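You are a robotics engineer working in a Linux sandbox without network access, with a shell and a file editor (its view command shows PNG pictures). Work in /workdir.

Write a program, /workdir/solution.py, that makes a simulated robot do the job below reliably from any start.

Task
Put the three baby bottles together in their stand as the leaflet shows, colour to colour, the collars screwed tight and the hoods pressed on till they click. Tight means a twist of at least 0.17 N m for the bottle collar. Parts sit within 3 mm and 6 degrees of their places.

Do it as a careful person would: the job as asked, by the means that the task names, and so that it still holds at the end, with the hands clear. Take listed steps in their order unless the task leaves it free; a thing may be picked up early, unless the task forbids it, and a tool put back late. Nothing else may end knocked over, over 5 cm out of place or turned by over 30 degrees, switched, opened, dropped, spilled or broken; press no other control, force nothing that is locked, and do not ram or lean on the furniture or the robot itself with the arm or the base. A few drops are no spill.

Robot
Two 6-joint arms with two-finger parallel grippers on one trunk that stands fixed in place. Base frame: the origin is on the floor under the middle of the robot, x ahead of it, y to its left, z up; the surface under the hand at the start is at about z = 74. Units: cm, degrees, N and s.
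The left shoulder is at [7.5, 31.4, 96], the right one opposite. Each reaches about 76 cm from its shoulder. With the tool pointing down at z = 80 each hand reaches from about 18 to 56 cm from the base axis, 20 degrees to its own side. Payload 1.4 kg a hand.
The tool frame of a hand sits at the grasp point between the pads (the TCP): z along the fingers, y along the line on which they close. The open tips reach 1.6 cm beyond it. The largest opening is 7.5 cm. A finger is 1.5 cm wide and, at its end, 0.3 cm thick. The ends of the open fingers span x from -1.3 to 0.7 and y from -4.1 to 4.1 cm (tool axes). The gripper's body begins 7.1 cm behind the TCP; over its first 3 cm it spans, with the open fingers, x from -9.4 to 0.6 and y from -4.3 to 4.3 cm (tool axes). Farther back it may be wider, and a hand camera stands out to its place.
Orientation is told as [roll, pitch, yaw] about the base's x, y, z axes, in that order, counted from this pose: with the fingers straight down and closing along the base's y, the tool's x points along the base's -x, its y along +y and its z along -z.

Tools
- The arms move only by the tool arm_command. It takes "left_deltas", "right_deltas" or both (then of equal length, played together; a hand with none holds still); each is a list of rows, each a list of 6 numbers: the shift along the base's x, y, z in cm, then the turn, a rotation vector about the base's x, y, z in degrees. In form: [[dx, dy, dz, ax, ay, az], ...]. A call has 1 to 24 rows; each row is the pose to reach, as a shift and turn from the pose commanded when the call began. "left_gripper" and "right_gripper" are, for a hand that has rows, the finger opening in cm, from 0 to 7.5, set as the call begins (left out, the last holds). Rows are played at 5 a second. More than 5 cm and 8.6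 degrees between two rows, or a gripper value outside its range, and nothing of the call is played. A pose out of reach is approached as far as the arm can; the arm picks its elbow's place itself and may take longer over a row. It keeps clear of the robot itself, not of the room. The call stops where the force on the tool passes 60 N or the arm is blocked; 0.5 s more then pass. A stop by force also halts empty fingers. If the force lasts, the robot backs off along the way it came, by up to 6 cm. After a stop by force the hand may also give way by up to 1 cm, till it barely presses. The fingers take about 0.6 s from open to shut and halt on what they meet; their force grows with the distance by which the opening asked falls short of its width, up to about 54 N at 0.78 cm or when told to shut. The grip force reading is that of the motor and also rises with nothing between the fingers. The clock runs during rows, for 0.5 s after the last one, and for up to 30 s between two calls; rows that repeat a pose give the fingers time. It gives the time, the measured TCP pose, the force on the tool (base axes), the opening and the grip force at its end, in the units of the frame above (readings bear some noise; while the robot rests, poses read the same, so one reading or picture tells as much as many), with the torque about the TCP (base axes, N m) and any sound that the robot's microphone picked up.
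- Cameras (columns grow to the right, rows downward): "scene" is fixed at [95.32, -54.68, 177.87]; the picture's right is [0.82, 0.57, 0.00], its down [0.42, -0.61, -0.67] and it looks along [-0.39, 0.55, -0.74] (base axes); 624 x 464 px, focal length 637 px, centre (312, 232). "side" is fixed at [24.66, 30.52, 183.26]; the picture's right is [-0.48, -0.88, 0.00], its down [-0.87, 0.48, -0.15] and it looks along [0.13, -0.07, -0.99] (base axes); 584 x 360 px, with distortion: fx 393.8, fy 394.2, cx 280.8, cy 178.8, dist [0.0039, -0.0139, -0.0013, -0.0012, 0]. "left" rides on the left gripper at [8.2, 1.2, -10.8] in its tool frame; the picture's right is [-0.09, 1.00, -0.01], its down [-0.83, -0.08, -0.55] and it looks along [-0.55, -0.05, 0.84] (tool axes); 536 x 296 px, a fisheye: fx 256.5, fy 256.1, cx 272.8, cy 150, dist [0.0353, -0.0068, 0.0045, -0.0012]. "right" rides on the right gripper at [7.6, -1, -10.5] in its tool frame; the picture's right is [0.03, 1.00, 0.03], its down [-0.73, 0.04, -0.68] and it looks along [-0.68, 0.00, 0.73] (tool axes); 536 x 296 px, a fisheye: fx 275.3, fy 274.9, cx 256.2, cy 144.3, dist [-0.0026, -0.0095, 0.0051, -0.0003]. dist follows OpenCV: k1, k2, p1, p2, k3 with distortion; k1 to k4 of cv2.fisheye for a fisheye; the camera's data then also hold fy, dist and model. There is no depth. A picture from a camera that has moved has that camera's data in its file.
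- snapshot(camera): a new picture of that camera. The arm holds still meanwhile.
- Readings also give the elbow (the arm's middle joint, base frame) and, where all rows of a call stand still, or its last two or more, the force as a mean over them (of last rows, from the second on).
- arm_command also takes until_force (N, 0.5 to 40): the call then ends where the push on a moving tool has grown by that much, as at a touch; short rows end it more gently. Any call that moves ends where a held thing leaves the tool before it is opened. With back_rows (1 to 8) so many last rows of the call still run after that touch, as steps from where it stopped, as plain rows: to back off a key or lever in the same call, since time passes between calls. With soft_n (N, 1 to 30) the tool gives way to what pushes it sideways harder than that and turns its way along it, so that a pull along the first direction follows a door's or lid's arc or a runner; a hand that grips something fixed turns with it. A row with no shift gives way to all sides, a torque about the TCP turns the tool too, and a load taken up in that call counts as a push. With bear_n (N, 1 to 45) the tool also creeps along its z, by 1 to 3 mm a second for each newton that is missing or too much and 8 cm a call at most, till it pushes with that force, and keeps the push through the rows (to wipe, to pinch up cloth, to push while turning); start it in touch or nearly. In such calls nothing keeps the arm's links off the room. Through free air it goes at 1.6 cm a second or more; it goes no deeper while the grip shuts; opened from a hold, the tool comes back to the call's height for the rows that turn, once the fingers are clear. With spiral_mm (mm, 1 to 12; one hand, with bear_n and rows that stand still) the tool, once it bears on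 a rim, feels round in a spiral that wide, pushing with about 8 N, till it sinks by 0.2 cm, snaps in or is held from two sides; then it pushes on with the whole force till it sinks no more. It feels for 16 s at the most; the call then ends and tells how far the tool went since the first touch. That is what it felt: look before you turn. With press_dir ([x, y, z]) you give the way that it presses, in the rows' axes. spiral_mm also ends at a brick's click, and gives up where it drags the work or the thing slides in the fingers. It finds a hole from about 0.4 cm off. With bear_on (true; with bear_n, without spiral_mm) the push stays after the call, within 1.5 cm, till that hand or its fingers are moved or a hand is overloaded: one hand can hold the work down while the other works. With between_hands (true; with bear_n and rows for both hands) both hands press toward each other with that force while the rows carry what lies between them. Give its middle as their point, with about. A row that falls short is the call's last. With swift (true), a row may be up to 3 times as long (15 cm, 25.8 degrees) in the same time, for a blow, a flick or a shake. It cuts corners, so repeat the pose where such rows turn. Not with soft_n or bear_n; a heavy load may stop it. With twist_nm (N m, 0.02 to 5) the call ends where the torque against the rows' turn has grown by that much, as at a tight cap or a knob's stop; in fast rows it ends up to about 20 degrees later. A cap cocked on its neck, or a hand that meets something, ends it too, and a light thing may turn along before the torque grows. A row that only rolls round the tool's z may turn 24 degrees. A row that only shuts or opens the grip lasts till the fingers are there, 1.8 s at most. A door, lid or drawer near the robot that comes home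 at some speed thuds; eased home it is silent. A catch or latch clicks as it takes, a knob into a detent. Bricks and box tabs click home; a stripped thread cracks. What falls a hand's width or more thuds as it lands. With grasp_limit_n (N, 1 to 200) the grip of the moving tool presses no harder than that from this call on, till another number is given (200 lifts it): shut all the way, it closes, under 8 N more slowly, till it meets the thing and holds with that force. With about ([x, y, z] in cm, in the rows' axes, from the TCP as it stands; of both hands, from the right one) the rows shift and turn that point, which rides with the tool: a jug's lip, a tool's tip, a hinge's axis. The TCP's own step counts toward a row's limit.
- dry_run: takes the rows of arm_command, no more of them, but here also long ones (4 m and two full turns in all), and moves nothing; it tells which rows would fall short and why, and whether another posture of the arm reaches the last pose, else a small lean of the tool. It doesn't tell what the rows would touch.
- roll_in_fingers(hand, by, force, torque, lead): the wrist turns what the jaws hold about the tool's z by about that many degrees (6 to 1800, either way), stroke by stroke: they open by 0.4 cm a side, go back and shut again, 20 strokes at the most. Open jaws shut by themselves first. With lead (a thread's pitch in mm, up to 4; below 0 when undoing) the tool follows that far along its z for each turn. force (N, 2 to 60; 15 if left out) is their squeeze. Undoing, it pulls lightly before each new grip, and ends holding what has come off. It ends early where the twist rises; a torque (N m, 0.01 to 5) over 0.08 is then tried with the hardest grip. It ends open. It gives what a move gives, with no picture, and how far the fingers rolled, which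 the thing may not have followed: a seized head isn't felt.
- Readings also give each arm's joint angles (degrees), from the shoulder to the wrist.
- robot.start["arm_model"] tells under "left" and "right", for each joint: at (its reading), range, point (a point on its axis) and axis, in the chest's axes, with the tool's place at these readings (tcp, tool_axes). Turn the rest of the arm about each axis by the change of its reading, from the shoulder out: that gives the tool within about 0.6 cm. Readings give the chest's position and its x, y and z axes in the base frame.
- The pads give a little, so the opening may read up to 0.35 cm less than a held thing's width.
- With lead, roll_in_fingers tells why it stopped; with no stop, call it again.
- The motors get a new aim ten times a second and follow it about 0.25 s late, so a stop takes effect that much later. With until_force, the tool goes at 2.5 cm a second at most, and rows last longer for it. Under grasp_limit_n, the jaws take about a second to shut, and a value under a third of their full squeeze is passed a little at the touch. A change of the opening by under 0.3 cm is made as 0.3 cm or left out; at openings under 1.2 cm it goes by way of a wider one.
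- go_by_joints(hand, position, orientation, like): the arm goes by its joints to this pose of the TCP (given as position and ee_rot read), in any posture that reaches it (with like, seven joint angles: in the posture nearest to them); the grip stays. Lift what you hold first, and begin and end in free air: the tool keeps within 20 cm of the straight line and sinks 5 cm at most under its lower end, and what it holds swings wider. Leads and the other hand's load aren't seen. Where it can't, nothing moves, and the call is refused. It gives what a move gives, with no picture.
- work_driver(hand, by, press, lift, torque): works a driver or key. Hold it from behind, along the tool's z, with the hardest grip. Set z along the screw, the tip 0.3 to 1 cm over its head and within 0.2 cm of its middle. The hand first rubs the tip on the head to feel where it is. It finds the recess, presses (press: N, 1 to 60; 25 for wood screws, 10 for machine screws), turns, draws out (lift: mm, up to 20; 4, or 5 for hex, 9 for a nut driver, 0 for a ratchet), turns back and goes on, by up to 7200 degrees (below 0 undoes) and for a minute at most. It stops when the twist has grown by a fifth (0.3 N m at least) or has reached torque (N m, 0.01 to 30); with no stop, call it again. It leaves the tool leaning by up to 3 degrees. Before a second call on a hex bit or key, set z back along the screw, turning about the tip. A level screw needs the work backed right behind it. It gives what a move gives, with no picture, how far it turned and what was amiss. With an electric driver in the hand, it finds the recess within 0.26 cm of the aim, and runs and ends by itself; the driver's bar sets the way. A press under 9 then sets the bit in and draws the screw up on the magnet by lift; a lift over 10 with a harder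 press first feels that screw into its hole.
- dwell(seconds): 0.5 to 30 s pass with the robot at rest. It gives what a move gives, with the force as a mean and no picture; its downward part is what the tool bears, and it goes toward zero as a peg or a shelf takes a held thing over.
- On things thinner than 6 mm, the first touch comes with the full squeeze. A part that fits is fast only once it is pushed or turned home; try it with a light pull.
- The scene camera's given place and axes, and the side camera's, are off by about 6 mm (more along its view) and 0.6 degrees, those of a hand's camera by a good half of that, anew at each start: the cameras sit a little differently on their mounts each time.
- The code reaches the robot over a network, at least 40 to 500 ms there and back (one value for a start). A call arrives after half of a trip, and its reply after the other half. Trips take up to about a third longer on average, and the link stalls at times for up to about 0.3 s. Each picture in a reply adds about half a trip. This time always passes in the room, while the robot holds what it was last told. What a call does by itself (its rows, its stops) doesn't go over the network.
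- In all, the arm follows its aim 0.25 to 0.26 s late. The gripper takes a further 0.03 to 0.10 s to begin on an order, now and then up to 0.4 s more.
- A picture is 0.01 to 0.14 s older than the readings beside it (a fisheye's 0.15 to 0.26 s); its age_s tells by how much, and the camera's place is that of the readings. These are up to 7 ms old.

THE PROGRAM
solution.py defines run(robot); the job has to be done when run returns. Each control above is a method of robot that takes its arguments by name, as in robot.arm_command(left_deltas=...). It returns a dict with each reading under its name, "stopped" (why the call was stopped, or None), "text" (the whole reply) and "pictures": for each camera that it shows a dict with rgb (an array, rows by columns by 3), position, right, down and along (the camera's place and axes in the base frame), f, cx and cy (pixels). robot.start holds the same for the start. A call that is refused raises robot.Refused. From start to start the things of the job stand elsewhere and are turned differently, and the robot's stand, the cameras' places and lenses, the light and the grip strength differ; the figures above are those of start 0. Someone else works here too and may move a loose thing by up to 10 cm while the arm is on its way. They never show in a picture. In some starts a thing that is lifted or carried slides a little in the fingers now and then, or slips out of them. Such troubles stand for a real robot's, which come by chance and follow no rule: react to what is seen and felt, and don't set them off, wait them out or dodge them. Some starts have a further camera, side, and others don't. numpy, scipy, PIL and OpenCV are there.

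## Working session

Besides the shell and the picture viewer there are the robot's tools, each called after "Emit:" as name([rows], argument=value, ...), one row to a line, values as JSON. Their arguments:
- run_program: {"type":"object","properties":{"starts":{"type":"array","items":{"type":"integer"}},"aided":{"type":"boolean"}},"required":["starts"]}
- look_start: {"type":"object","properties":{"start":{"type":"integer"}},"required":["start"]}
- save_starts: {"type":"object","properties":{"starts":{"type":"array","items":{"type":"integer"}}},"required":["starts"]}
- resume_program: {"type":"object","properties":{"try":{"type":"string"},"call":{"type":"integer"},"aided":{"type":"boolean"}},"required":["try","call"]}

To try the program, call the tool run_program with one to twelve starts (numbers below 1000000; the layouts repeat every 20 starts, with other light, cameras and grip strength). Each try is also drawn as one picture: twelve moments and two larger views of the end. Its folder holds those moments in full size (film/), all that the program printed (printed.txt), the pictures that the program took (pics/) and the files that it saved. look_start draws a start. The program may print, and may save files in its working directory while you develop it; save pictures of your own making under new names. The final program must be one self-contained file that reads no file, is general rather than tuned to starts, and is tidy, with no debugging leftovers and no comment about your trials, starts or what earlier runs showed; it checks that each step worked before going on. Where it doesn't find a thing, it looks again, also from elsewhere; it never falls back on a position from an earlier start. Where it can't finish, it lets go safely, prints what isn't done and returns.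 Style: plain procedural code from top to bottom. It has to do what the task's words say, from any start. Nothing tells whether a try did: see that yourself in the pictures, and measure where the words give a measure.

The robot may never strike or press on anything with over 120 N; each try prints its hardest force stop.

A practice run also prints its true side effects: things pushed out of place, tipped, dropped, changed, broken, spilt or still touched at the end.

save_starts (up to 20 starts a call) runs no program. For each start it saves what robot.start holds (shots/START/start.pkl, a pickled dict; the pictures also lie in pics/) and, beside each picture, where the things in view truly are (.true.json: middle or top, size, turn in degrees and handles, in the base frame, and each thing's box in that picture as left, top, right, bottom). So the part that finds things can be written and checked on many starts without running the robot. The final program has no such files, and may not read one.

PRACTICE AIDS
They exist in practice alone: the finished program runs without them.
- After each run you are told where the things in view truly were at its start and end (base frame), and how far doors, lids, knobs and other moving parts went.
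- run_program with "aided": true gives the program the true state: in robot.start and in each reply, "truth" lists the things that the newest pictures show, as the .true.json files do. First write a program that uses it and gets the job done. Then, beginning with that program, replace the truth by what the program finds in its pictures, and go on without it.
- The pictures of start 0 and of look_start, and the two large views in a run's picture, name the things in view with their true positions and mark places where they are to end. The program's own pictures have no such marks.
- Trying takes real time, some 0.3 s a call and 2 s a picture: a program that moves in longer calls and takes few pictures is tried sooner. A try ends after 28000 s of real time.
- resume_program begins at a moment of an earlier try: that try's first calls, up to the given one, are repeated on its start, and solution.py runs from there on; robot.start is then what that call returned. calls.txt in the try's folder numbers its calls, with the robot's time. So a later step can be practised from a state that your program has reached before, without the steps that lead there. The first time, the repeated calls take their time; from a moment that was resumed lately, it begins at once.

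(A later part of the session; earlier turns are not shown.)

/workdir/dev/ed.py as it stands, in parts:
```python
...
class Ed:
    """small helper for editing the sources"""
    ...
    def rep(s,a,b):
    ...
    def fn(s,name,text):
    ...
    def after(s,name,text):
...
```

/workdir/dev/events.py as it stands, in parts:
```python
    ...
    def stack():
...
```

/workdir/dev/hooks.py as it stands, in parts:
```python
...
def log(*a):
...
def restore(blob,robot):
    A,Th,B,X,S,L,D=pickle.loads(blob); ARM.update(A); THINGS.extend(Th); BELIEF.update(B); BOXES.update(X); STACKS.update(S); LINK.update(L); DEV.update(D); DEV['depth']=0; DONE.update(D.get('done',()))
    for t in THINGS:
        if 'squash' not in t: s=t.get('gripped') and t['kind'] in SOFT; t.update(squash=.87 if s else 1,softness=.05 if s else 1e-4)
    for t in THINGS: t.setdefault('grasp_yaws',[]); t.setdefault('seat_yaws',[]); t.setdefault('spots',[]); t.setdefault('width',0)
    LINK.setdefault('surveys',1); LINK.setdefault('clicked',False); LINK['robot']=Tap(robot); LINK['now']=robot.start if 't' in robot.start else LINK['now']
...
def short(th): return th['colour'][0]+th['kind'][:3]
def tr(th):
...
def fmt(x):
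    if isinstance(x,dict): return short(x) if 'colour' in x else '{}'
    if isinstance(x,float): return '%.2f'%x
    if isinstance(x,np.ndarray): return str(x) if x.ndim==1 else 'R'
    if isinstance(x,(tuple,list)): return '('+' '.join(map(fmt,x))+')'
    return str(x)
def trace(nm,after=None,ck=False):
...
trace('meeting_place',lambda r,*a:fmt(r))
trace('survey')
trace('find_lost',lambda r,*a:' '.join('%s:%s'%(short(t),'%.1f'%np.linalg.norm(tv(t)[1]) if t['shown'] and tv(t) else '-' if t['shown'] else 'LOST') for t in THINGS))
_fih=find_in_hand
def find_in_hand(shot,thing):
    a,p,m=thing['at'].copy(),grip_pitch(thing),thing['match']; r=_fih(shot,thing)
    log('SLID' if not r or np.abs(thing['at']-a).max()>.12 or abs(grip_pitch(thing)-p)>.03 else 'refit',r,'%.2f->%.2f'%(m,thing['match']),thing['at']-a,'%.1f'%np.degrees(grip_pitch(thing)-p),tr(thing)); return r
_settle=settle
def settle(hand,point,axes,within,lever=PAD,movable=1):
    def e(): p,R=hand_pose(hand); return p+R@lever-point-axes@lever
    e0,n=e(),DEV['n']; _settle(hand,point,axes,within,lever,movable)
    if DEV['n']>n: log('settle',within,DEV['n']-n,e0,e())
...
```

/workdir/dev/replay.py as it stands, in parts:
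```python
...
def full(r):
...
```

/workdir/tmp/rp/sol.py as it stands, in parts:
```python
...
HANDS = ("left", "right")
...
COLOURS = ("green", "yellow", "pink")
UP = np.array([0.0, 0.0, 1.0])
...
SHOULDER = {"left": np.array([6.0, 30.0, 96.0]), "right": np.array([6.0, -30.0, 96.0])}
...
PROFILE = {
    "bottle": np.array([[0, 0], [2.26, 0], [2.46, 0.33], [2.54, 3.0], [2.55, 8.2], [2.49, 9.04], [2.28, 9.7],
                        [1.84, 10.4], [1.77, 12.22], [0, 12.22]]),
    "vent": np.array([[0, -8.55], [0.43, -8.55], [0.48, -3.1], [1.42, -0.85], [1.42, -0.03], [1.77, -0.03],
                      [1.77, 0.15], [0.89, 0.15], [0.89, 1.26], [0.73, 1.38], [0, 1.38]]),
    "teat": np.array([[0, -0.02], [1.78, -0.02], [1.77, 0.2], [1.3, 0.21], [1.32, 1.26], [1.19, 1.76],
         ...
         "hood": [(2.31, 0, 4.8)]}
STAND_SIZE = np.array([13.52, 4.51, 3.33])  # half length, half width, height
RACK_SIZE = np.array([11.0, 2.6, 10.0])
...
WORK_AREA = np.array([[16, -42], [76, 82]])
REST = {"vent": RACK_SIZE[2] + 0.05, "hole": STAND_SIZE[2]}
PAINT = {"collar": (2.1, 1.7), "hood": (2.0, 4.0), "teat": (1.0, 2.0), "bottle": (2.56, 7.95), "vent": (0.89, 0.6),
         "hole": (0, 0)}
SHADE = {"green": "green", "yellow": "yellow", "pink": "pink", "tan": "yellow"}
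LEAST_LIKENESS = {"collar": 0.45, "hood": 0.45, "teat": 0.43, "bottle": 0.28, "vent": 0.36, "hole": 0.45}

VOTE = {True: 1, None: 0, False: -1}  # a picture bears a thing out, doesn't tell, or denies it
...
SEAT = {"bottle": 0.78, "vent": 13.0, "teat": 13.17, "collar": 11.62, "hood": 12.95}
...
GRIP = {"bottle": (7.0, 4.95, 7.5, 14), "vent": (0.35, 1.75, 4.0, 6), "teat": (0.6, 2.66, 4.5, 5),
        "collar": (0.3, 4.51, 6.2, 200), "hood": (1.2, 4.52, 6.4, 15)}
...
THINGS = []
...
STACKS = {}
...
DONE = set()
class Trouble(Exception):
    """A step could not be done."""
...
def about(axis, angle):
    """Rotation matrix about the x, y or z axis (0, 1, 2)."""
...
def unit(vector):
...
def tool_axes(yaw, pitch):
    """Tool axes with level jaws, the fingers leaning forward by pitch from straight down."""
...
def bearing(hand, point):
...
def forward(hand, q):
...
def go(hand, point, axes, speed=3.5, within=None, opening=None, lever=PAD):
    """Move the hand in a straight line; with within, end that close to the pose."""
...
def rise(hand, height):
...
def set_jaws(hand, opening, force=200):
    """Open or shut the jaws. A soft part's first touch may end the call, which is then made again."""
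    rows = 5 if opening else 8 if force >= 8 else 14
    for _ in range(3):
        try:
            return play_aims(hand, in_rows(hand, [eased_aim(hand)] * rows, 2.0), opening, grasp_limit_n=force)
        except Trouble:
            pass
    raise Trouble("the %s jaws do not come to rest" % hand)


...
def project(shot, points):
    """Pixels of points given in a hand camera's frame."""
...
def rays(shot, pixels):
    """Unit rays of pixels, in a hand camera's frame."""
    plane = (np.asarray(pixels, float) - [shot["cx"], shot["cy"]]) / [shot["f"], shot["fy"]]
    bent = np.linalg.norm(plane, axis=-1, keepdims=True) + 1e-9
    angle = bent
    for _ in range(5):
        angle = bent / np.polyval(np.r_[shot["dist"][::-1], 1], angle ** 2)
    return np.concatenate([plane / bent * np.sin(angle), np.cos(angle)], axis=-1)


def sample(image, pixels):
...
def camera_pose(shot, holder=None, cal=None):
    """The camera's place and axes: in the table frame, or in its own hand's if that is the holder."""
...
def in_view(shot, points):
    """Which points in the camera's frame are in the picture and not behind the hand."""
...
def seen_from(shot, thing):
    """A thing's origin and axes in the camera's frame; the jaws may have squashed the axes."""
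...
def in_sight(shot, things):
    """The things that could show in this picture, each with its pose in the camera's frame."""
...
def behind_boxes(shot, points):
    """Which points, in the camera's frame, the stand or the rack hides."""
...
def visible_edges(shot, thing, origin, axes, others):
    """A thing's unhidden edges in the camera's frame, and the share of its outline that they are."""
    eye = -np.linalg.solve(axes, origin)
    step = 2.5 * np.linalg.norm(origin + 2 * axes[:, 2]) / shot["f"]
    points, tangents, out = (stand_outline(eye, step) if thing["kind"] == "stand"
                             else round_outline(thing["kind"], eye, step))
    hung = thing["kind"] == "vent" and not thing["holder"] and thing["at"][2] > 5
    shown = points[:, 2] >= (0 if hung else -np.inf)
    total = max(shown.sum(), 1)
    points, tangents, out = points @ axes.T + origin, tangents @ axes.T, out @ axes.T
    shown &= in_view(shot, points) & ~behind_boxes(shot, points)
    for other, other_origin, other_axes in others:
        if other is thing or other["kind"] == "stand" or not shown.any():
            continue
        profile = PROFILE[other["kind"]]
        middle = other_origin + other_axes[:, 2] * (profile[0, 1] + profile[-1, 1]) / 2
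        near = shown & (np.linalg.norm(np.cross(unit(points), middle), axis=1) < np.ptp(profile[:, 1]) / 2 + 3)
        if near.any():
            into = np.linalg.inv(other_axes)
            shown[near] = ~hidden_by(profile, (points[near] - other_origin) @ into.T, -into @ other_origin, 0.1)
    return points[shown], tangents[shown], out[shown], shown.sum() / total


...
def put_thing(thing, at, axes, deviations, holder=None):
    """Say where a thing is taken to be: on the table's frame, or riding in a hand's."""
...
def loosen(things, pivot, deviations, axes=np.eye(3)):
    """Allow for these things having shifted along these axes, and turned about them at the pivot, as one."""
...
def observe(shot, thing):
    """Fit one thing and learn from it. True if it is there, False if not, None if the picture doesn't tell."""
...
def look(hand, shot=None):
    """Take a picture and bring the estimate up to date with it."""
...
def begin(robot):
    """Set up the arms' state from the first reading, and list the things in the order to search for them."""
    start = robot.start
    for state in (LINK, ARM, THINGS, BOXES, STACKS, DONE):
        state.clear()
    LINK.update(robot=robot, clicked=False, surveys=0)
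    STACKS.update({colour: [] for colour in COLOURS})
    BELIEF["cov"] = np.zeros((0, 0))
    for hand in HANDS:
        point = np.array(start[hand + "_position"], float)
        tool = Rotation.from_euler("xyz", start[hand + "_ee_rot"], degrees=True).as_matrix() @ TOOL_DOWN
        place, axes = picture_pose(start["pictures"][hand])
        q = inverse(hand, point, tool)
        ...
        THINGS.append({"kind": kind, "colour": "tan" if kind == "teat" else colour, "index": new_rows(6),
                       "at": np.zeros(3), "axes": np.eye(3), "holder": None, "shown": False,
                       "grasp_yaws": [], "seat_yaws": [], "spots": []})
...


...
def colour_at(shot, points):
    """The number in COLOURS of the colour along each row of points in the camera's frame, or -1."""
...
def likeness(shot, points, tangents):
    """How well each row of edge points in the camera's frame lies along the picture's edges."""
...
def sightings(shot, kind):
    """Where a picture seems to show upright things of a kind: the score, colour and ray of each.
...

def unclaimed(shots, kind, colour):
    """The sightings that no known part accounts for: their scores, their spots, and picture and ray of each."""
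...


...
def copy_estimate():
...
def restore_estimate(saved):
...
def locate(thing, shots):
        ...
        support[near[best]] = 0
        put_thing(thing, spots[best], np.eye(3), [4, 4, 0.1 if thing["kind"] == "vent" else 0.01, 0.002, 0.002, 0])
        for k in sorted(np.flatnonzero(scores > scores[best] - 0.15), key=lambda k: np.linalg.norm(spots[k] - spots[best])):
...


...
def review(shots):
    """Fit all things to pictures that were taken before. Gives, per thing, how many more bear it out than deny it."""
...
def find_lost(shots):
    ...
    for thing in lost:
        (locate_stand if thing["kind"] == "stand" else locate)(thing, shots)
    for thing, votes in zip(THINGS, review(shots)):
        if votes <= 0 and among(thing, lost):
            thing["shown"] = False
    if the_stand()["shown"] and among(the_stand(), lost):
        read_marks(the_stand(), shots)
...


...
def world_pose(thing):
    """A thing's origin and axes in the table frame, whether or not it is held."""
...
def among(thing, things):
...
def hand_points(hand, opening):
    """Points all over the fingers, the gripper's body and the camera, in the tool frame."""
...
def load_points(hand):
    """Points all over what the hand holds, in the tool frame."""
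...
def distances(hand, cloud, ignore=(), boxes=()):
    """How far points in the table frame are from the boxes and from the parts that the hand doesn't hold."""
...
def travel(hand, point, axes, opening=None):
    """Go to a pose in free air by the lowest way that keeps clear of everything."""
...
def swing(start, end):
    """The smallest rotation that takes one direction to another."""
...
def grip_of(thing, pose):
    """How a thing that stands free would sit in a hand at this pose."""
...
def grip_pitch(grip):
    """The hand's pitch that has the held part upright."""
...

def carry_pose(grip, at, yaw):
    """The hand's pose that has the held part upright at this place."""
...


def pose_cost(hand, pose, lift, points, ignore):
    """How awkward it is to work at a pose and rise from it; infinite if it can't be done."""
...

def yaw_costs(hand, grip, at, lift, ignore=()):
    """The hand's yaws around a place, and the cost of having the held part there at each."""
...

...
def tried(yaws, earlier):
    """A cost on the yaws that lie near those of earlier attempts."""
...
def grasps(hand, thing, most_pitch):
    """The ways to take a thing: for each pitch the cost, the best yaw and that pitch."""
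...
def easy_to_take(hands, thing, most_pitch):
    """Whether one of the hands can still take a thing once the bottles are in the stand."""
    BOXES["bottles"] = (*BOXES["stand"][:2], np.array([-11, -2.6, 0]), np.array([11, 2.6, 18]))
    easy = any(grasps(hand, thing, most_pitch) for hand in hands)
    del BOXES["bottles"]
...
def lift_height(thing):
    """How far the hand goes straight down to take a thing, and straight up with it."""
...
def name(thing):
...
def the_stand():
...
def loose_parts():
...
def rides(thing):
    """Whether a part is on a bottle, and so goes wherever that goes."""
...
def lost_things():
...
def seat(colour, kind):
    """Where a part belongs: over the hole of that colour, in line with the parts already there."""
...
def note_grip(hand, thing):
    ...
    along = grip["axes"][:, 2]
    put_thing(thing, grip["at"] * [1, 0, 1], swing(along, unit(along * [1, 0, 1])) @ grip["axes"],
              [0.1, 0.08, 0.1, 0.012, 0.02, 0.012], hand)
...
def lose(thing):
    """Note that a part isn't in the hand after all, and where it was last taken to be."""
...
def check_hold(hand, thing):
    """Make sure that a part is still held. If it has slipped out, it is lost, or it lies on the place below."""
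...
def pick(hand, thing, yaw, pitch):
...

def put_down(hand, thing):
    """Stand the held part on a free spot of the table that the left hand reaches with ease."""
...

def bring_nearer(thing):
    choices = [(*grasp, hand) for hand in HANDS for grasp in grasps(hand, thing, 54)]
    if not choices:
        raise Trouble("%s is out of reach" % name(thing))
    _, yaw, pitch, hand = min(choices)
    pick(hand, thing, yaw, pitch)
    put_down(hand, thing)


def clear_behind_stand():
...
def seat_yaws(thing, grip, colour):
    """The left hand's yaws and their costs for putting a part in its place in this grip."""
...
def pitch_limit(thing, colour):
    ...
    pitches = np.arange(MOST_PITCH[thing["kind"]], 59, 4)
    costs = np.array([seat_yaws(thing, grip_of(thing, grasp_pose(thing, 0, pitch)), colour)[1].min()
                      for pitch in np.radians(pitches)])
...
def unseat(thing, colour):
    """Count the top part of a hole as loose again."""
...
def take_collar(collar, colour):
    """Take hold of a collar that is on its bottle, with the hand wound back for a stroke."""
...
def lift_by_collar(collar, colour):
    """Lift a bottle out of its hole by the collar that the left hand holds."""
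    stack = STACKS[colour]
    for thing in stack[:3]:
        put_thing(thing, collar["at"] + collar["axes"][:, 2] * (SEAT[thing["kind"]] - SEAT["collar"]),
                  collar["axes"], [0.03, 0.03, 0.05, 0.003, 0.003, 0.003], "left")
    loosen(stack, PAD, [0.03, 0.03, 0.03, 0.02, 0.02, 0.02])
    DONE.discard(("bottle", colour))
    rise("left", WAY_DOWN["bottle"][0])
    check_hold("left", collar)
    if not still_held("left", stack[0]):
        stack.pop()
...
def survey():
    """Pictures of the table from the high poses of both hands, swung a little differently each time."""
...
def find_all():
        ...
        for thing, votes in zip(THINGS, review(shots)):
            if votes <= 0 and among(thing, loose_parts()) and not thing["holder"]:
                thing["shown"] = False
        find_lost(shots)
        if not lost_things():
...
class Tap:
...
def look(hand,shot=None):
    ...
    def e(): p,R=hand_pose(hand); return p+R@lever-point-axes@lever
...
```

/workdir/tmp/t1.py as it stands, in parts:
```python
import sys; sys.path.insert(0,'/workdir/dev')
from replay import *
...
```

View /workdir/tmp/m.jpg

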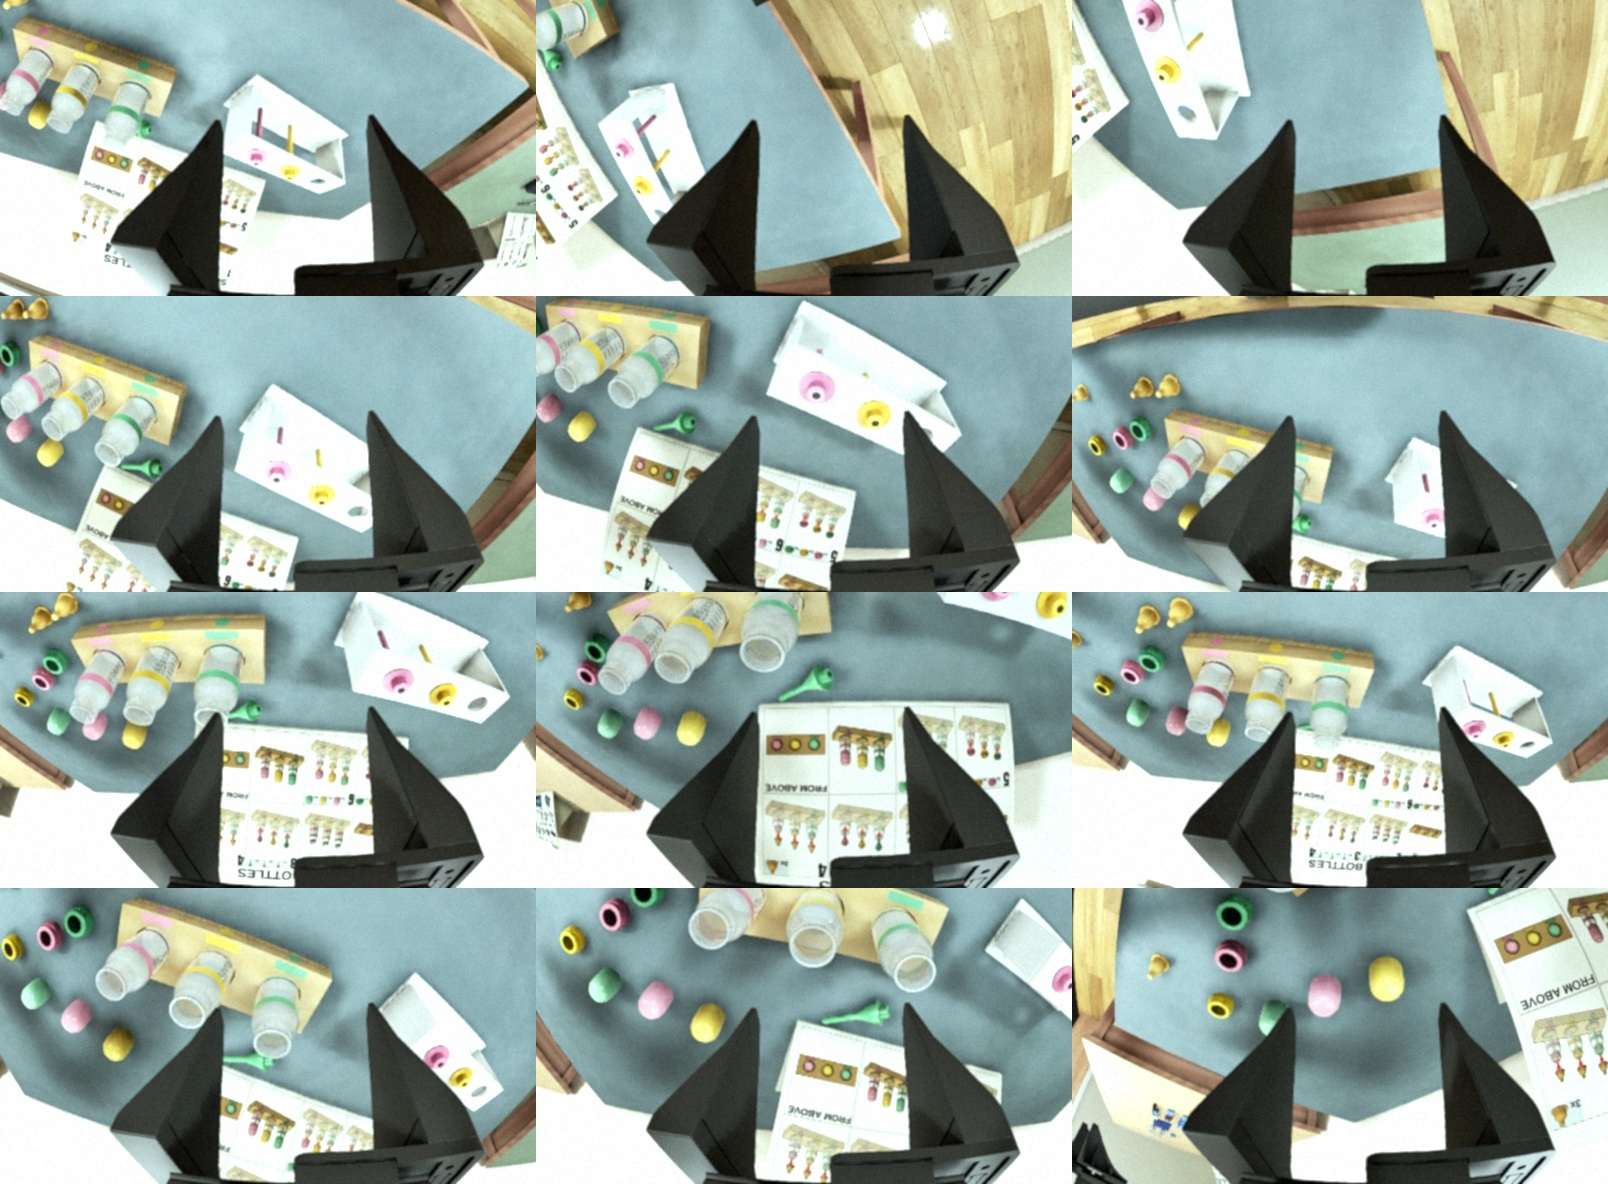

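```bash
cd /workdir && export OMP_NUM_THREADS=1 && cat dev/ed.py && cat > tmp/e1.py <<'P'
import sys; sys.path.insert(0,'/workdir/dev')
from ed import Ed
with Ed('a_head') as e:
    e.rep('''STAND_SIZE = np.array''','''# The tilts (degrees) at which a part comes to rest on the table, and by how much more it may lean when it is let go.
STANCES = {"bottle": (0, 90), "vent": (81,), "teat": (0, 111), "collar": (0, 90, 180), "hood": (0, 90, 180)}
MOST_LEAN = {"bottle": 0, "vent": 0, "teat": 36, "collar": 28, "hood": 20}
STAND_SIZE = np.array''')
with Ed('d_see') as e:
    e.rep('''thing["at"][2] > 5''','''thing["at"][2] > 8''')
    e.after('loosen','''def with_riders(thing):
    """A part and, if it is a bottle, the parts that are on it."""
    return [thing] + (STACKS[thing["colour"]][1:] if thing["kind"] == "bottle" else [])


def put_whole(thing, at, axes, deviations, holder=None):
    """Say where a part is taken to be, with all that is on it."""
    for each in with_riders(thing):
        put_thing(each, at + axes[:, 2] * (SEAT[each["kind"]] - SEAT[thing["kind"]]), axes,
                  np.repeat([0.05, 0.003], 3) * (each is not thing), holder)
    loosen(with_riders(thing), at, deviations)
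''')
    e.rep('''"holder": None, "shown": False,''','''"holder": None, "shown": False, "astray": False,''')
with Ed('e_find') as e:
    e.fn('unclaimed','''def accounted_for(shot, points, shades):
    """Which points in the camera's frame are in line with a known part of one of these shades."""
    known = [origin + axes[:, 2] * PAINT[thing["kind"]][1] for thing, origin, axes in in_sight(shot, THINGS)
             if thing["kind"] in PAINT and SHADE[thing["colour"]] in shades]
    return (np.linalg.norm(np.cross(unit(points)[..., None, :], np.reshape(known, (-1, 3))), axis=-1) <= 2.4).any(-1)


def unclaimed(shots, kind, colour):
    """The sightings that no known part accounts for: their scores, their spots, and picture and ray of each."""
    scores, spots, sources = [], np.zeros((0, 3)), []
    shades = COLOURS if kind == "hole" else [SHADE[colour]]
    for shot in shots:
        place, axes = camera_pose(shot)
        for score, shade, ray in sightings(shot, kind):
            if shade == SHADE[colour] and not accounted_for(shot, ray + axes[2] * PAINT[kind][1], shades):
                spots = np.vstack([spots, place + axes @ ray * (REST.get(kind, 0) - place[2]) / (axes[2] @ ray)])
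                scores.append(score)
                sources.append((shot, ray))
    return np.array(scores), spots, sources
''')
    e.rep('''        put_thing(thing, spots[best], np.eye(3), [4, 4,''','''        put_whole(thing, spots[best], np.eye(3), [4, 4,''')
    e.after('locate','''def rest_height(kind, tilt):
    """How high a part's origin is over what it touches at this tilt."""
    return (PROFILE[kind] @ [abs(np.sin(tilt)), -np.cos(tilt)]).max()


def patches(shots, shade, level, on_stand):
    """Where on a level most pictures show a patch of colour that nothing accounts for: its strength, x and y."""
    x, y = np.meshgrid(*(np.arange(low, high, 0.5) for low, high in WORK_AREA.T))
    cells = np.c_[x.ravel(), y.ravel(), np.full(x.size, level)]
    votes, views = np.zeros(x.size), np.zeros(x.size)
    for shot in shots:
        place, axes = camera_pose(shot)
        points = (cells - place) @ axes
        shown = in_view(shot, points) & ~accounted_for(shot, points, COLOURS)
        shown &= ~behind_boxes(shot, points * (9 if shade == "yellow" else 1))  # the stand's wood looks yellow
        votes += shown & (colour_at(shot, points[:, None]) == COLOURS.index(shade))
        views += shown
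    share = (votes / (views + 2)).reshape(x.shape)
    strength = cv2.GaussianBlur(share, (0, 0), 1) - cv2.GaussianBlur(share, (0, 0), 8)
    peaks = (strength == cv2.dilate(strength, np.ones((9, 9)))) & (strength > 0.15)
    over = np.all(np.abs((cells - the_stand()["at"]) @ the_stand()["axes"])[:, :2] < STAND_SIZE[:2] + (2 if on_stand else -2), 1)
    return [(strength.flat[k], *cells[k, :2]) for k in np.flatnonzero(peaks.ravel() & (over == on_stand))]


def best_pose(shots, thing, middle, tilt):
    """The score, the origin and the axes of a part's best fit at this tilt, with its coloured bit near middle."""
    shifts = np.array(list(itertools.product(np.arange(-12, 13) / 4, np.arange(-12, 13) / 4, [0])))
    views = sorted(((np.linalg.norm(place - middle), k) for k, (place, axes) in enumerate(map(camera_pose, shots))
                    if in_view(shots[k], (middle - place) @ axes)))[:7]
    fits = []
    for heading in np.radians(np.arange(0, 360, 6 if np.sin(tilt) > 0.1 else 360)):
        axes = about(2, heading) @ about(1, tilt)
        trial = {**thing, "at": middle - axes[:, 2] * PAINT[thing["kind"]][1], "axes": axes, "squash": 1}
        scores = np.zeros(len(shifts))
        for shot in (shots[k] for _, k in views):
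            points, tangents, _, share = visible_edges(shot, trial, *seen_from(shot, trial), in_sight(shot, THINGS))
            if len(points) > 14:
                some = slice(None, None, 1 + len(points) // 60)
                moved = points[some] + (shifts @ camera_pose(shot)[1])[:, None]
                scores += share * (likeness(shot, moved, tangents[some]) - 0.1)
        fits.append((scores.max(), trial["at"] + shifts[scores.argmax()], axes))
    return max(fits, key=lambda fit: fit[0])


def locate_fallen(thing, shots):
    """Search for a part in every way that it may have come to rest: on the table, in a hole or on the stand."""
    kind, (radius, height), leads = thing["kind"], PAINT[thing["kind"]], []
    for tilt, floor in itertools.product(np.radians(STANCES[kind]), (0, SEAT["bottle"], STAND_SIZE[2])):
        if floor != SEAT["bottle"] or (kind == "bottle" and not tilt):
            z = floor + rest_height(kind, tilt) + height * np.cos(tilt)
            leads += [(*patch, z, tilt) for patch in
                      patches(shots, SHADE[thing["colour"]], z + 0.7 * radius * np.sin(tilt), floor > 0)]
    fits = [best_pose(shots, thing, np.array(middle), tilt) for _, *middle, tilt in sorted(leads)[-10:]]
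    before = copy_estimate()
    for _, at, axes in sorted(fits, key=lambda fit: -fit[0])[:3]:
        put_whole(thing, at, axes, [0.25, 0.25, 0.05, 0.02, 0.02, 0.05])
        votes = sum(VOTE[observe(shot, thing)] for shot in shots)
        restore_estimate(before)
        if votes > 1:
            return put_whole(thing, at, axes, [0.25, 0.25, 0.05, 0.02, 0.02, 0.05])
''')
    e.rep('''        (locate_stand if thing["kind"] == "stand" else locate)(thing, shots)
    for thing, votes in zip(THINGS, review(shots)):
        if votes <= 0 and among(thing, lost):
            thing["shown"] = False
''','''        if thing["astray"] and the_stand()["shown"]:
            locate_fallen(thing, shots)
        if not thing["shown"]:
            (locate_stand if thing["kind"] == "stand" else locate)(thing, shots)
    for thing, votes in zip(THINGS, review(shots)):
        thing["astray"] = False
        if votes <= 0 and among(thing, lost):
            lose(thing)
''')
with Ed('f_plan') as e:
    e.fn('carry_pose','''def carry_pose(grip, at, yaw, tilt=0):
    """The hand's pose that has the held part at this place, upright or with its top tilted forward."""
    axes = tool_axes(0, grip_pitch(grip))
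    axes = about(2, yaw) @ about(1, tilt) @ swing(axes @ grip["axes"][:, 2], UP) @ axes
    return at - axes @ grip["at"], axes
''')
    e.fn('yaw_costs','''def yaw_costs(hand, grip, at, lift, ignore=(), tilt=0):
    """The hand's yaws around a place, and the cost of having the held part there at each."""
    yaws = bearing(hand, at) + np.radians(np.arange(-105, 106, 15))
    points = hand_points(hand, GRIP[grip["kind"]][2])
    return yaws, np.array([pose_cost(hand, carry_pose(grip, at, yaw, tilt), lift, points, ignore) for yaw in yaws])
''')
    e.fn('grasps','''def grasps(hand, thing, most_pitch, least_pitch=-10):
    """The ways to take a thing with a grip's pitch between these degrees: per pitch of the hand, the cost and the best yaw."""
    kind, along = thing["kind"], thing["axes"][:, 2]
    points = hand_points(hand, GRIP[kind][2])
    yaws = bearing(hand, thing["at"]) + np.radians(np.arange(-105, 106, 15))
    if abs(along[2]) < 0.8:  # the jaws have to go across a part that lies
        yaws = np.arctan2(along[1], along[0]) + np.array([0, np.pi])
    if kind == "vent":  # or else they would shut on its flange
        most_pitch, least_pitch = min(most_pitch, 100), max(least_pitch, -42)
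    stacked = [other for other in THINGS if np.linalg.norm((other["at"] - thing["at"])[:2]) < 1.5
               and not (kind == "bottle" and rides(other))]
    for pitch in np.radians(np.arange(-10 if along[2] > 0.8 else -42, 59, 4)):
        costs = np.full(len(yaws), np.inf)
        for k, pose in enumerate(grasp_pose(thing, yaw, pitch) for yaw in yaws):
            lean = grip_pitch(grip_of(thing, pose))
            if least_pitch - 2 < np.degrees(lean) < most_pitch + 2:
                costs[k] = (pose_cost(hand, pose, lift_height(thing), points, stacked) + tried(yaws[k], thing["grasp_yaws"])
                            + 5 * abs(lean - np.radians(10)) + 3 * (lean < 0.07))
        if costs.min() < np.inf:
            yield costs.min(), yaws[costs.argmin()], pitch
''')
    e.rep('''    easy = any(grasps(hand, thing, most_pitch) for hand in hands)''','''    easy = any(grasp for hand in hands for grasp in grasps(hand, thing, most_pitch))''')
with Ed('g_work') as e:
    e.rep('''    put_thing(thing, grip["at"] * [1, 0, 1],''','''    put_whole(thing, grip["at"] * [1, 0, 1],''')
    e.fn('lose','''def lose(thing, astray=True):
    """Note that a thing's place isn't known, where it was last taken to be, and whether it may have fallen."""
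    for each in with_riders(thing):
        each.update(at=world_pose(each)[0], axes=np.eye(3), holder=None, shown=False, astray=astray)
''')
    e.fn('put_down','''def free_spot(hand, thing, stance, tilt):
    """A free spot and a yaw to let the held part go at this tilt, so that the left hand can go on with it; or None."""
    spots = np.array([[x, y, rest_height(thing["kind"], tilt)] for x in range(29, 48, 2) for y in range(-16, 58, 2)])
    free = distances(hand, spots * [1, 1, 0] + UP)
    costs = (np.maximum(np.linalg.norm((spots - SHOULDER["left"])[:, :2], axis=1) - 44, 0) / 3
             + np.maximum(7 - free, 0) + np.linalg.norm(spots - world_pose(thing)[0], axis=1) / 30)
    costs += sum(2 * (np.linalg.norm(spots - spot, axis=1) < 3) for spot in thing["spots"])
    choices, load = [], load_points(hand)
    for k in [k for k in np.argsort(costs) if free[k] > 3.8]:
        if len({choice[1] for choice in choices}) < 30:
            yaws, hand_costs = yaw_costs(hand, thing, spots[k], lift_height(thing), tilt=tilt)
            choices += [(costs[k] + cost, k, yaw) for yaw, cost in zip(yaws, hand_costs) if cost < np.inf]
    for _, k, yaw in sorted(choices):
        point, axes = carry_pose(thing, spots[k], yaw, tilt)
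        resting = {**thing, "at": spots[k] * [1, 1, 0] + rest_height(thing["kind"], stance) * UP,
                   "axes": about(2, yaw) @ about(1, stance)}
        if (distances(hand, point + load @ axes.T).min() > 1.2
                and easy_to_take(["left"], resting, max(22, np.degrees(abs(stance)) - 32))):
            return spots[k], yaw
    return None


def put_down(hand, thing):
    """Set the held part on the table, as near to upright as its grip allows."""
    kind = thing["kind"]
    for degrees in itertools.product(STANCES[kind], range(0, MOST_LEAN[kind] + 1, 4)):
        stance, tilt = np.copysign(np.radians(np.cumsum(degrees)), grip_pitch(thing))
        choice = free_spot(hand, thing, stance, tilt)
        if choice:
            break
    else:
        raise Trouble("there is no free spot for %s" % name(thing))
    spot, yaw = choice
    thing["spots"].append(spot)
    travel(hand, *carry_pose(thing, spot + 2.5 * UP, yaw, tilt))
    check_hold(hand, thing)
    go(hand, *carry_pose(thing, spot, yaw, tilt), speed=1.0)
    at, spread = world_pose(thing)[0], 0.2 + abs(tilt - stance)
    set_jaws(hand, GRIP[kind][2])
    put_whole(thing, np.r_[at[:2], rest_height(kind, stance)], about(2, yaw) @ about(1, stance),
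              [spread, spread, 0.01, 0.002, 0.002, 0.08])
    rise(hand, lift_height(thing))
    look(hand)
''')
    e.fn('bring_nearer','''def bring_nearer(thing):
    """Move a part to where the left hand takes it with ease; one that has fallen over is turned toward upright."""
    choices = [(*grasp, hand) for hand in HANDS for grasp in grasps(hand, thing, 180, -180)]
    if not choices:
        raise Trouble("%s is out of reach" % name(thing))
    _, yaw, pitch, hand = min(choices)
    pick(hand, thing, yaw, pitch)
    put_down(hand, thing)
''')
    e.rep('''    for _ in range(3):
        choices = []
        for cost, yaw, pitch in grasps("left"''','''    for _ in range(5):
        choices = []
        for cost, yaw, pitch in grasps("left"''')
    e.rep('''    costs = np.array([seat_yaws(thing, grip_of(thing, grasp_pose(thing, 0, pitch)), colour)[1].min()''','''    upright = {**thing, "axes": np.eye(3)}
    costs = np.array([seat_yaws(thing, grip_of(upright, grasp_pose(upright, 0, pitch)), colour)[1].min()''')
with Ed('h_job') as e:
    e.rep('''            if votes <= 0 and among(thing, loose_parts()) and not thing["holder"]:
                thing["shown"] = False
''','''            if votes <= 0 and among(thing, loose_parts()) and thing["shown"] and not thing["holder"]:
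                lose(thing, thing["axes"][2, 2] < 0.8)
''')
    e.rep('''    stack = STACKS[colour]
    if among(thing, stack) and thing["shown"] and not thing["holder"]:
        if thing is stack[-1]:
            unseat(thing, colour)
        elif np.linalg.norm(thing["at"] - seat(colour, "bottle")) < 3:
            thing["crooked"] = False
            take_collar(stack[-1], colour)
            lift_by_collar(stack[-1], colour)
''','''    if among(thing, STACKS[colour][-1:]) and thing["shown"] and not thing["holder"]:
        unseat(thing, colour)
''')
P
python3 tmp/e1.py; grep -n "loose_parts\|rides(" src/*.py
```

```text
import re
class Ed:
    """small helper for editing the sources"""
    def __init__(s,n): s.p='/workdir/src/%s.py'%n if '/' not in n else n; s.s=open(s.p).read()
    def __enter__(s): return s
    def __exit__(s,t,*a):
        if t is None: open(s.p,'w').write(s.s)
    def rep(s,a,b):
        assert s.s.count(a)==1,(s.s.count(a),a); s.s=s.s.replace(a,b)
    def span(s,name):
        a=re.search(r'^def %s\('%name,s.s,re.M).start(); m=re.search(r'\n\n\n|\n*\Z',s.s[a:]); return a,a+m.start()
    def fn(s,name,text):
        a,b=s.span(name); s.s=s.s[:a]+text.strip('\n')+s.s[b:] if text.strip() else s.s[:a]+s.s[b+3:]
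    def after(s,name,text):
        a,b=s.span(name); s.s=s.s[:b]+'\n\n\n'+text.strip('\n')+s.s[b:]
src/f_plan.py:129:    height = DEEP_GRIP if thing["kind"] == "collar" and rides(thing) else GRIP[thing["kind"]][0]
src/f_plan.py:193:               and not (kind == "bottle" and rides(other))]
src/g_work.py:16:def loose_parts():
src/g_work.py:20:def rides(thing):
src/g_work.py:26:    return [thing for thing in THINGS if not thing["shown"] and not rides(thing)]
src/g_work.py:121:        for colour in [] if rides(each) else COLOURS:
src/g_work.py:136:    for other in [] if thing.get("crooked") else [thing] + loose_parts():
src/h_job.py:26:            if votes <= 0 and among(thing, loose_parts()) and thing["shown"] and not thing["holder"]:
src/h_job.py:37:    fitting = [thing for thing in STACKS[colour] + loose_parts() if thing["kind"] == kind and thing["colour"] in (colour, "tan")]
```

```bash
cd /workdir && export OMP_NUM_THREADS=1 && cat > tmp/e2.py <<'P'
import sys; sys.path.insert(0,'/workdir/dev')
from ed import Ed
with Ed('a_head') as e:
    e.rep('''and by how much more it may lean when it is let go.''','''and how far from them it may be let go.''')
    e.rep('''MOST_LEAN = {"bottle": 0, "vent": 0, "teat": 36, "collar": 28, "hood": 20}''','''LEANS = {"bottle": [0], "vent": range(0, -49, -8), "teat": range(0, 37, 4), "collar": range(0, 29, 4), "hood": range(0, 21, 4)}''')
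with Ed('g_work') as e:
    e.rep('range(0, MOST_LEAN[kind] + 1, 4)','LEANS[kind]')
    e.fn('loose_parts','')
    e.after('rides','''def loose_parts():
    return [thing for thing in THINGS
            if thing["kind"] != "stand" and not rides(thing) and (thing["kind"], thing["colour"]) not in DONE]
''')
with Ed('/workdir/dev/hooks.py') as e:
    e.rep("t.setdefault('width',0)","t.setdefault('width',0); t.setdefault('astray',not t['shown'])")
    e.rep("trace('survey')","""trace('survey')
trace('locate_fallen',lambda r,t,*a:tr(t) if t['shown'] else 'NOT FOUND')
_bp=best_pose
def best_pose(shots,thing,middle,tilt):
    r=_bp(shots,thing,middle,tilt); log('lead',middle,'tilt %.0f'%np.degrees(tilt),'score %.2f'%r[0],r[1],r[2][:,2]); return r
_fs=free_spot
def free_spot(hand,thing,stance,tilt):
    r=_fs(hand,thing,stance,tilt)
    if r: log('free_spot',hand,short(thing),'grip %.0f stance %.0f tilt %.0f'%tuple(np.degrees([grip_pitch(thing),stance,tilt])),r[0],'yaw %.0f'%np.degrees(r[1]))
    return r""")
    e.rep("if isinstance(x,(tuple,list)): return","if isinstance(x,list) and len(x)>6: return '[..]'\n    if isinstance(x,(tuple,list)): return")
P
python3 tmp/e2.py; cat > tmp/t2.py <<'P'
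import sys,time; sys.path.insert(0,'/workdir/dev')
from replay import *
s=at(sys.argv[1],int(sys.argv[2])); ns=s.ns
shots=s.survey(); s.review(shots)
for th in s.lost_things():
    t=time.time(); s.locate_fallen(th,shots); print(time.time()-t)
print(''.join(l for l in open('log.txt') if ' look ' not in l))
P
python3 tmp/t2.py 36/83 129; grep -n "survey\|NOTE" runs/035_start69/log.txt | sed -n 1,14p | cut -c1-150
```

```text
32.50069713592529
[128 165] survey 
[167 205] locate_fallen gven [..] 
[167 205]  lead [49.   24.5   1.86] tilt 81 score 0.28 [46.44 25.4   1.76] [-0.73 -0.66  0.16]
[167 205]  lead [34.   21.    1.86] tilt 81 score 0.80 [36.87 18.83  1.76] [-0.21 -0.97  0.16]
[167 205]  lead [34.5   0.5   1.86] tilt 81 score 0.44 [37.94 -1.4   1.76] [-0.73  0.66  0.16]
[167 205]  lead [59.5  -2.5   1.86] tilt 81 score 0.33 [62.15 -2.52  1.76] [ 0.58 -0.8   0.16]
[167 205]  lead [42.   29.    5.19] tilt 81 score 0.66 [40.26 31.46  5.09] [0.4  0.9  0.16]
[167 205]  lead [40.5  20.    5.19] tilt 81 score 0.75 [37.32 16.44  5.09] [0.31 0.94 0.16]
[167 205]  lead [26.5   8.5   1.86] tilt 81 score 0.97 [29.85  6.98  1.76] [-0.58 -0.8   0.16]
[167 205]  lead [32.   13.5   1.86] tilt 81 score 0.48 [34.93 11.31  1.76] [-0.31 -0.94  0.16]
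[167 205]  lead [74.   45.5   1.86] tilt 81 score 0.76 [72.1  46.31  1.76] [0.66 0.73 0.16]
[167 205]  lead [39.   13.    5.19] tilt 81 score 0.76 [36.25 10.59  5.09] [-0.   -0.99  0.16]
[167 205]  -> gven at [72.1  46.31  1.76] tilt 81.0 err [12.92 17.37 -0.  ] truetilt 81

1:[2 0] survey 
478:[652 904] NOTE Trying again: stopped in row 7 (left hand): the held thing left the tool; the commanded pose is now the measured one.
479:[652 904] NOTE Trying again: the pink collar has slipped out.
480:[654 907] survey 
521:[693 956] survey 
562:[733 1018] survey 
605:[773 1082] NOTE Trying again: the pink bottle cannot be found.
606:[773 1082] survey 
647:[813 1143] survey 
688:[853 1204] survey 
731:[893 1265] NOTE Trying again: the pink bottle cannot be found.
732:[893 1265] survey 
773:[933 1325] survey 
814:[973 1385] survey 
```

```bash
cd /workdir && export OMP_NUM_THREADS=1 && cat > tmp/t3.py <<'P'
import sys,time; sys.path.insert(0,'/workdir/dev')
from replay import *
s=at(sys.argv[1],int(sys.argv[2])); ns=s.ns
shots=s.survey(); ims=[]
for k in (3,4,7,10):
    sh=shots[k]; L,a,b=np.moveaxis(sh['lab'],-1,0)
    c=np.select([(a < -7) & (b > -8) & (b < -1.6 * a), (b > 17) & (np.abs(a) < 0.6 * b),(a > 8) & (b < 1.1 * a)], range(3), -1)
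    im=np.array([[0,255,0],[0,255,255],[255,0,255],[0,0,0]],np.uint8)[c]
    ims.append(np.hstack([sh['rgb'][...,::-1],im,cv2.cvtColor(np.clip(128-3*a,0,255).astype(np.uint8),cv2.COLOR_GRAY2BGR)]))
cv2.imwrite('/workdir/tmp/m.jpg',np.vstack(ims))
P
python3 tmp/t3.py 36/83 129
```

```text
(no output)
```

View /workdir/tmp/m.jpg

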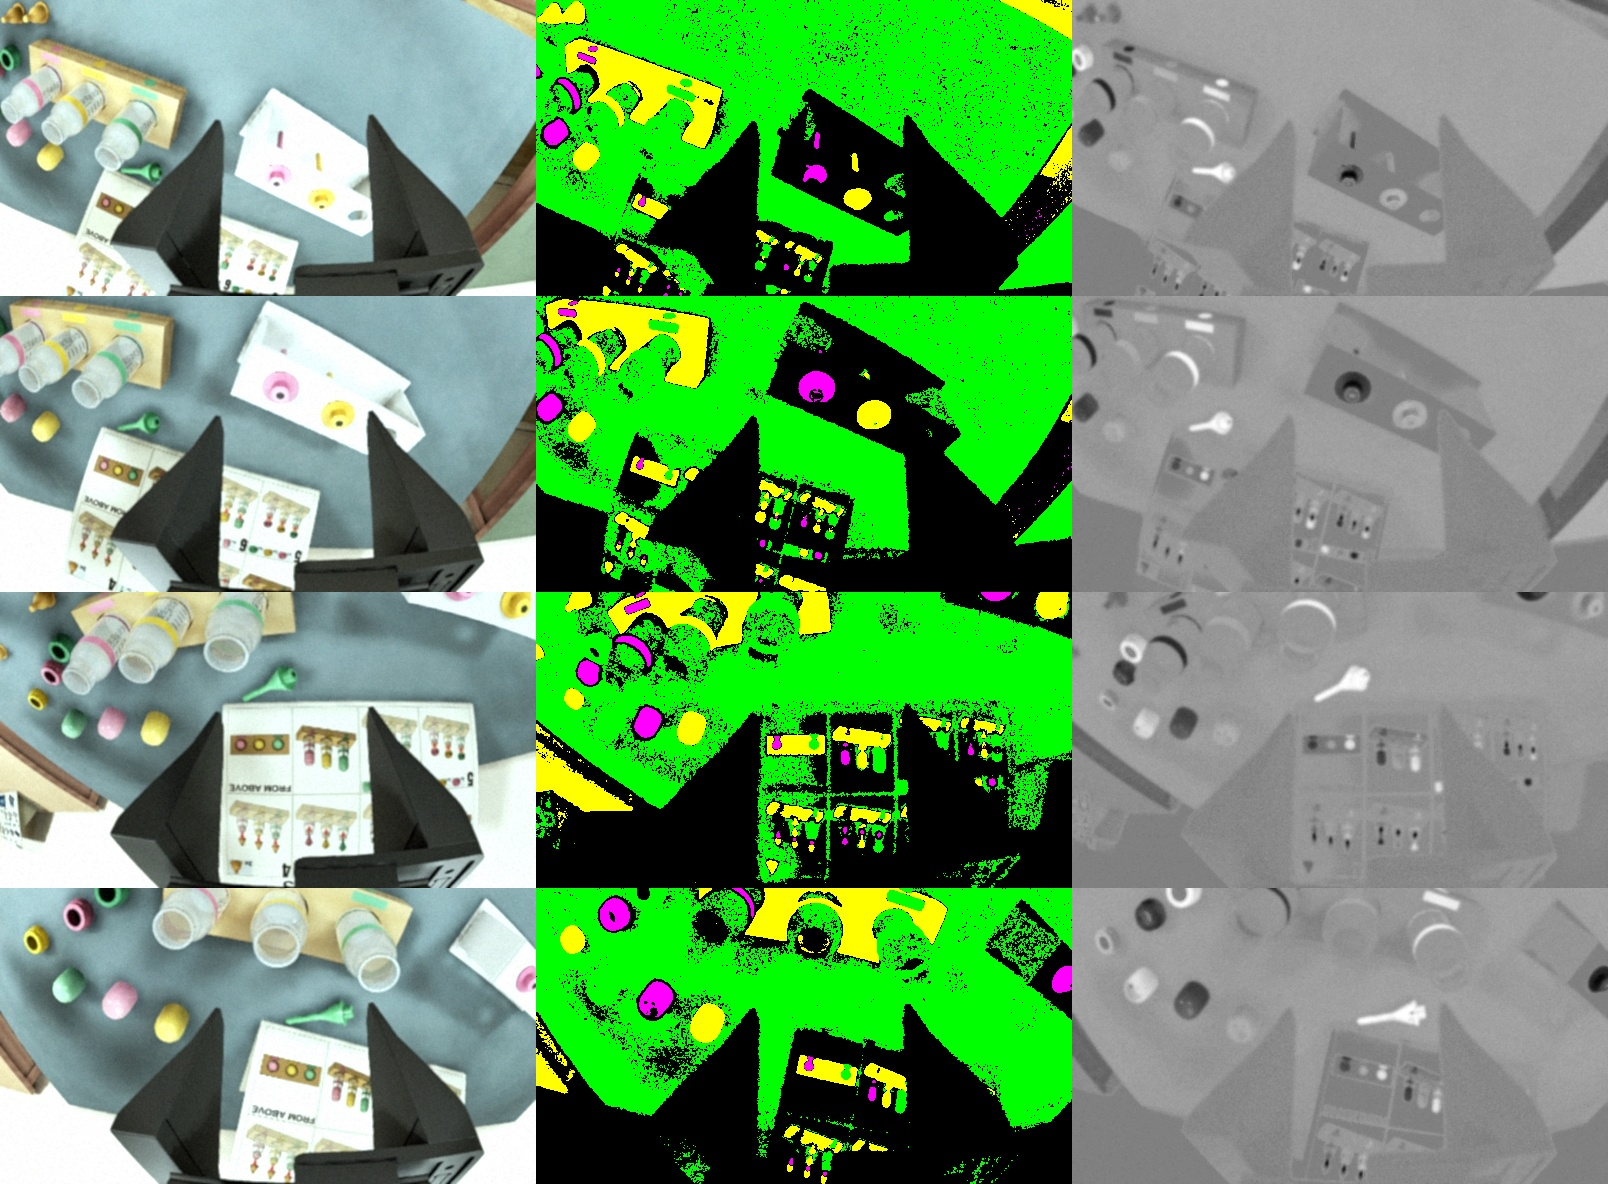

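```bash
cd /workdir && export OMP_NUM_THREADS=1 && cat > tmp/e3.py <<'P'
import sys; sys.path.insert(0,'/workdir/dev')
from ed import Ed
with Ed('a_head') as e:
    e.rep('''LEAST_LIKENESS =''','''TINT = {"green": (0, -1 / 6, 0), "yellow": (0, 0, 1 / 22), "pink": (0, 1 / 12, 0)}  # against the table, in Lab values
LEAST_LIKENESS =''')
with Ed('e_find') as e:
    e.rep('''        votes += shown & (colour_at(shot, points[:, None]) == COLOURS.index(shade))
        views += shown
''','''        if shown.any():
            tint = sample(shot["lab"], project(shot, points)) @ TINT[shade]
            votes += shown & (tint > np.median(tint[shown]) + 1) & (colour_at(shot, points[:, None]) == COLOURS.index(shade))
            views += shown
''')
with Ed('/workdir/dev/hooks.py') as e:
    e.rep("_fs=free_spot","""_pa=patches
def patches(*a):
    r=_pa(*a); log('patches %.1f'%a[2],*['%.2f@%.0f,%.0f'%p for p in sorted(r)[::-1][:6]]); return r
_fs=free_spot""")
P
python3 tmp/e3.py; python3 tmp/t2.py 36/83 129;python3 tmp/t2.py 35/69 655
```

```text
15.52009391784668
[128 165] survey 
[167 205] locate_fallen gven [..] 
[167 205]  patches 2.5 0.67@56,29 0.58@50,-14 0.32@38,30
[167 205]  patches 5.8 0.26@38,30
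[167 205]  lead [38.   29.5   5.19] tilt 81 score 0.59 [41.59 29.44  5.09] [-0.98  0.1   0.16]
[167 205]  lead [38.5  29.5   1.86] tilt 81 score 0.59 [38.88 28.92  1.76] [0.21 0.97 0.16]
[167 205]  lead [ 50.5  -13.5    1.86] tilt 81 score 0.37 [ 51.69 -14.15   1.76] [-0.73  0.66  0.16]
[167 205]  lead [56.   29.    1.86] tilt 81 score 2.79 [56.24 29.21  1.76] [-0.4   0.9   0.16]
[167 205]  -> gven at [56.24 29.21  1.76] tilt 81.0 err [ 0.89 -0.34 -0.  ] truetilt 81

17.163236379623413
[654 907] survey 
[693 956] locate_fallen pbot [..] 
[693 956]  patches 8.0 0.55@68,14 0.43@70,24 0.38@72,34 0.26@32,-9 0.21@35,4 0.16@49,5
[693 956]  patches 8.7 0.36@42,10 0.19@35,4 0.18@48,6
[693 956]  patches 11.3 0.44@38,12 0.31@43,8
[693 956]  patches 4.3 0.37@38,1 0.21@36,-7 0.20@50,39 0.20@37,11 0.19@47,6 0.18@67,4
[693 956]  patches 7.7 0.37@42,8 0.19@34,4
[693 956]  lead [36.   -7.    2.55] tilt 90 score 0.77 [41.56 -2.79  2.55] [-0.95 -0.31  0.  ]
[693 956]  lead [32.5  -9.    7.95] tilt 0 score 0.32 [33.25 -6.    0.  ] [0. 0. 1.]
[693 956]  lead [43.    8.   11.28] tilt 0 score 1.91 [40.25 11.    3.33] [0. 0. 1.]
[693 956]  lead [42.   10.5   8.73] tilt 0 score 0.76 [40.25 11.25  0.78] [0. 0. 1.]
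[693 956]  lead [38.    1.    2.55] tilt 90 score 0.32 [40.4  -4.53  2.55] [-0.21  0.98  0.  ]
[693 956]  lead [42.5   8.5   5.88] tilt 90 score 0.30 [44.98 15.26  5.88] [-0.41 -0.91  0.  ]
[693 956]  lead [71.5  34.    7.95] tilt 0 score 0.22 [71.25 35.5   0.  ] [0. 0. 1.]
[693 956]  lead [70.   24.5   7.95] tilt 0 score 0.24 [68.25 25.75  0.  ] [0. 0. 1.]
[693 956]  lead [38.   12.   11.28] tilt 0 score 2.43 [40.25 11.25  3.33] [0. 0. 1.]
[693 956]  lead [68.5  14.5   7.95] tilt 0 score 0.12 [69.5  15.25  0.  ] [0. 0. 1.]
[693 956]  -> pbot at [40.25 11.25  3.33] tilt 0.0 err [-0.65 -0.45 -0.07] truetilt 0
```

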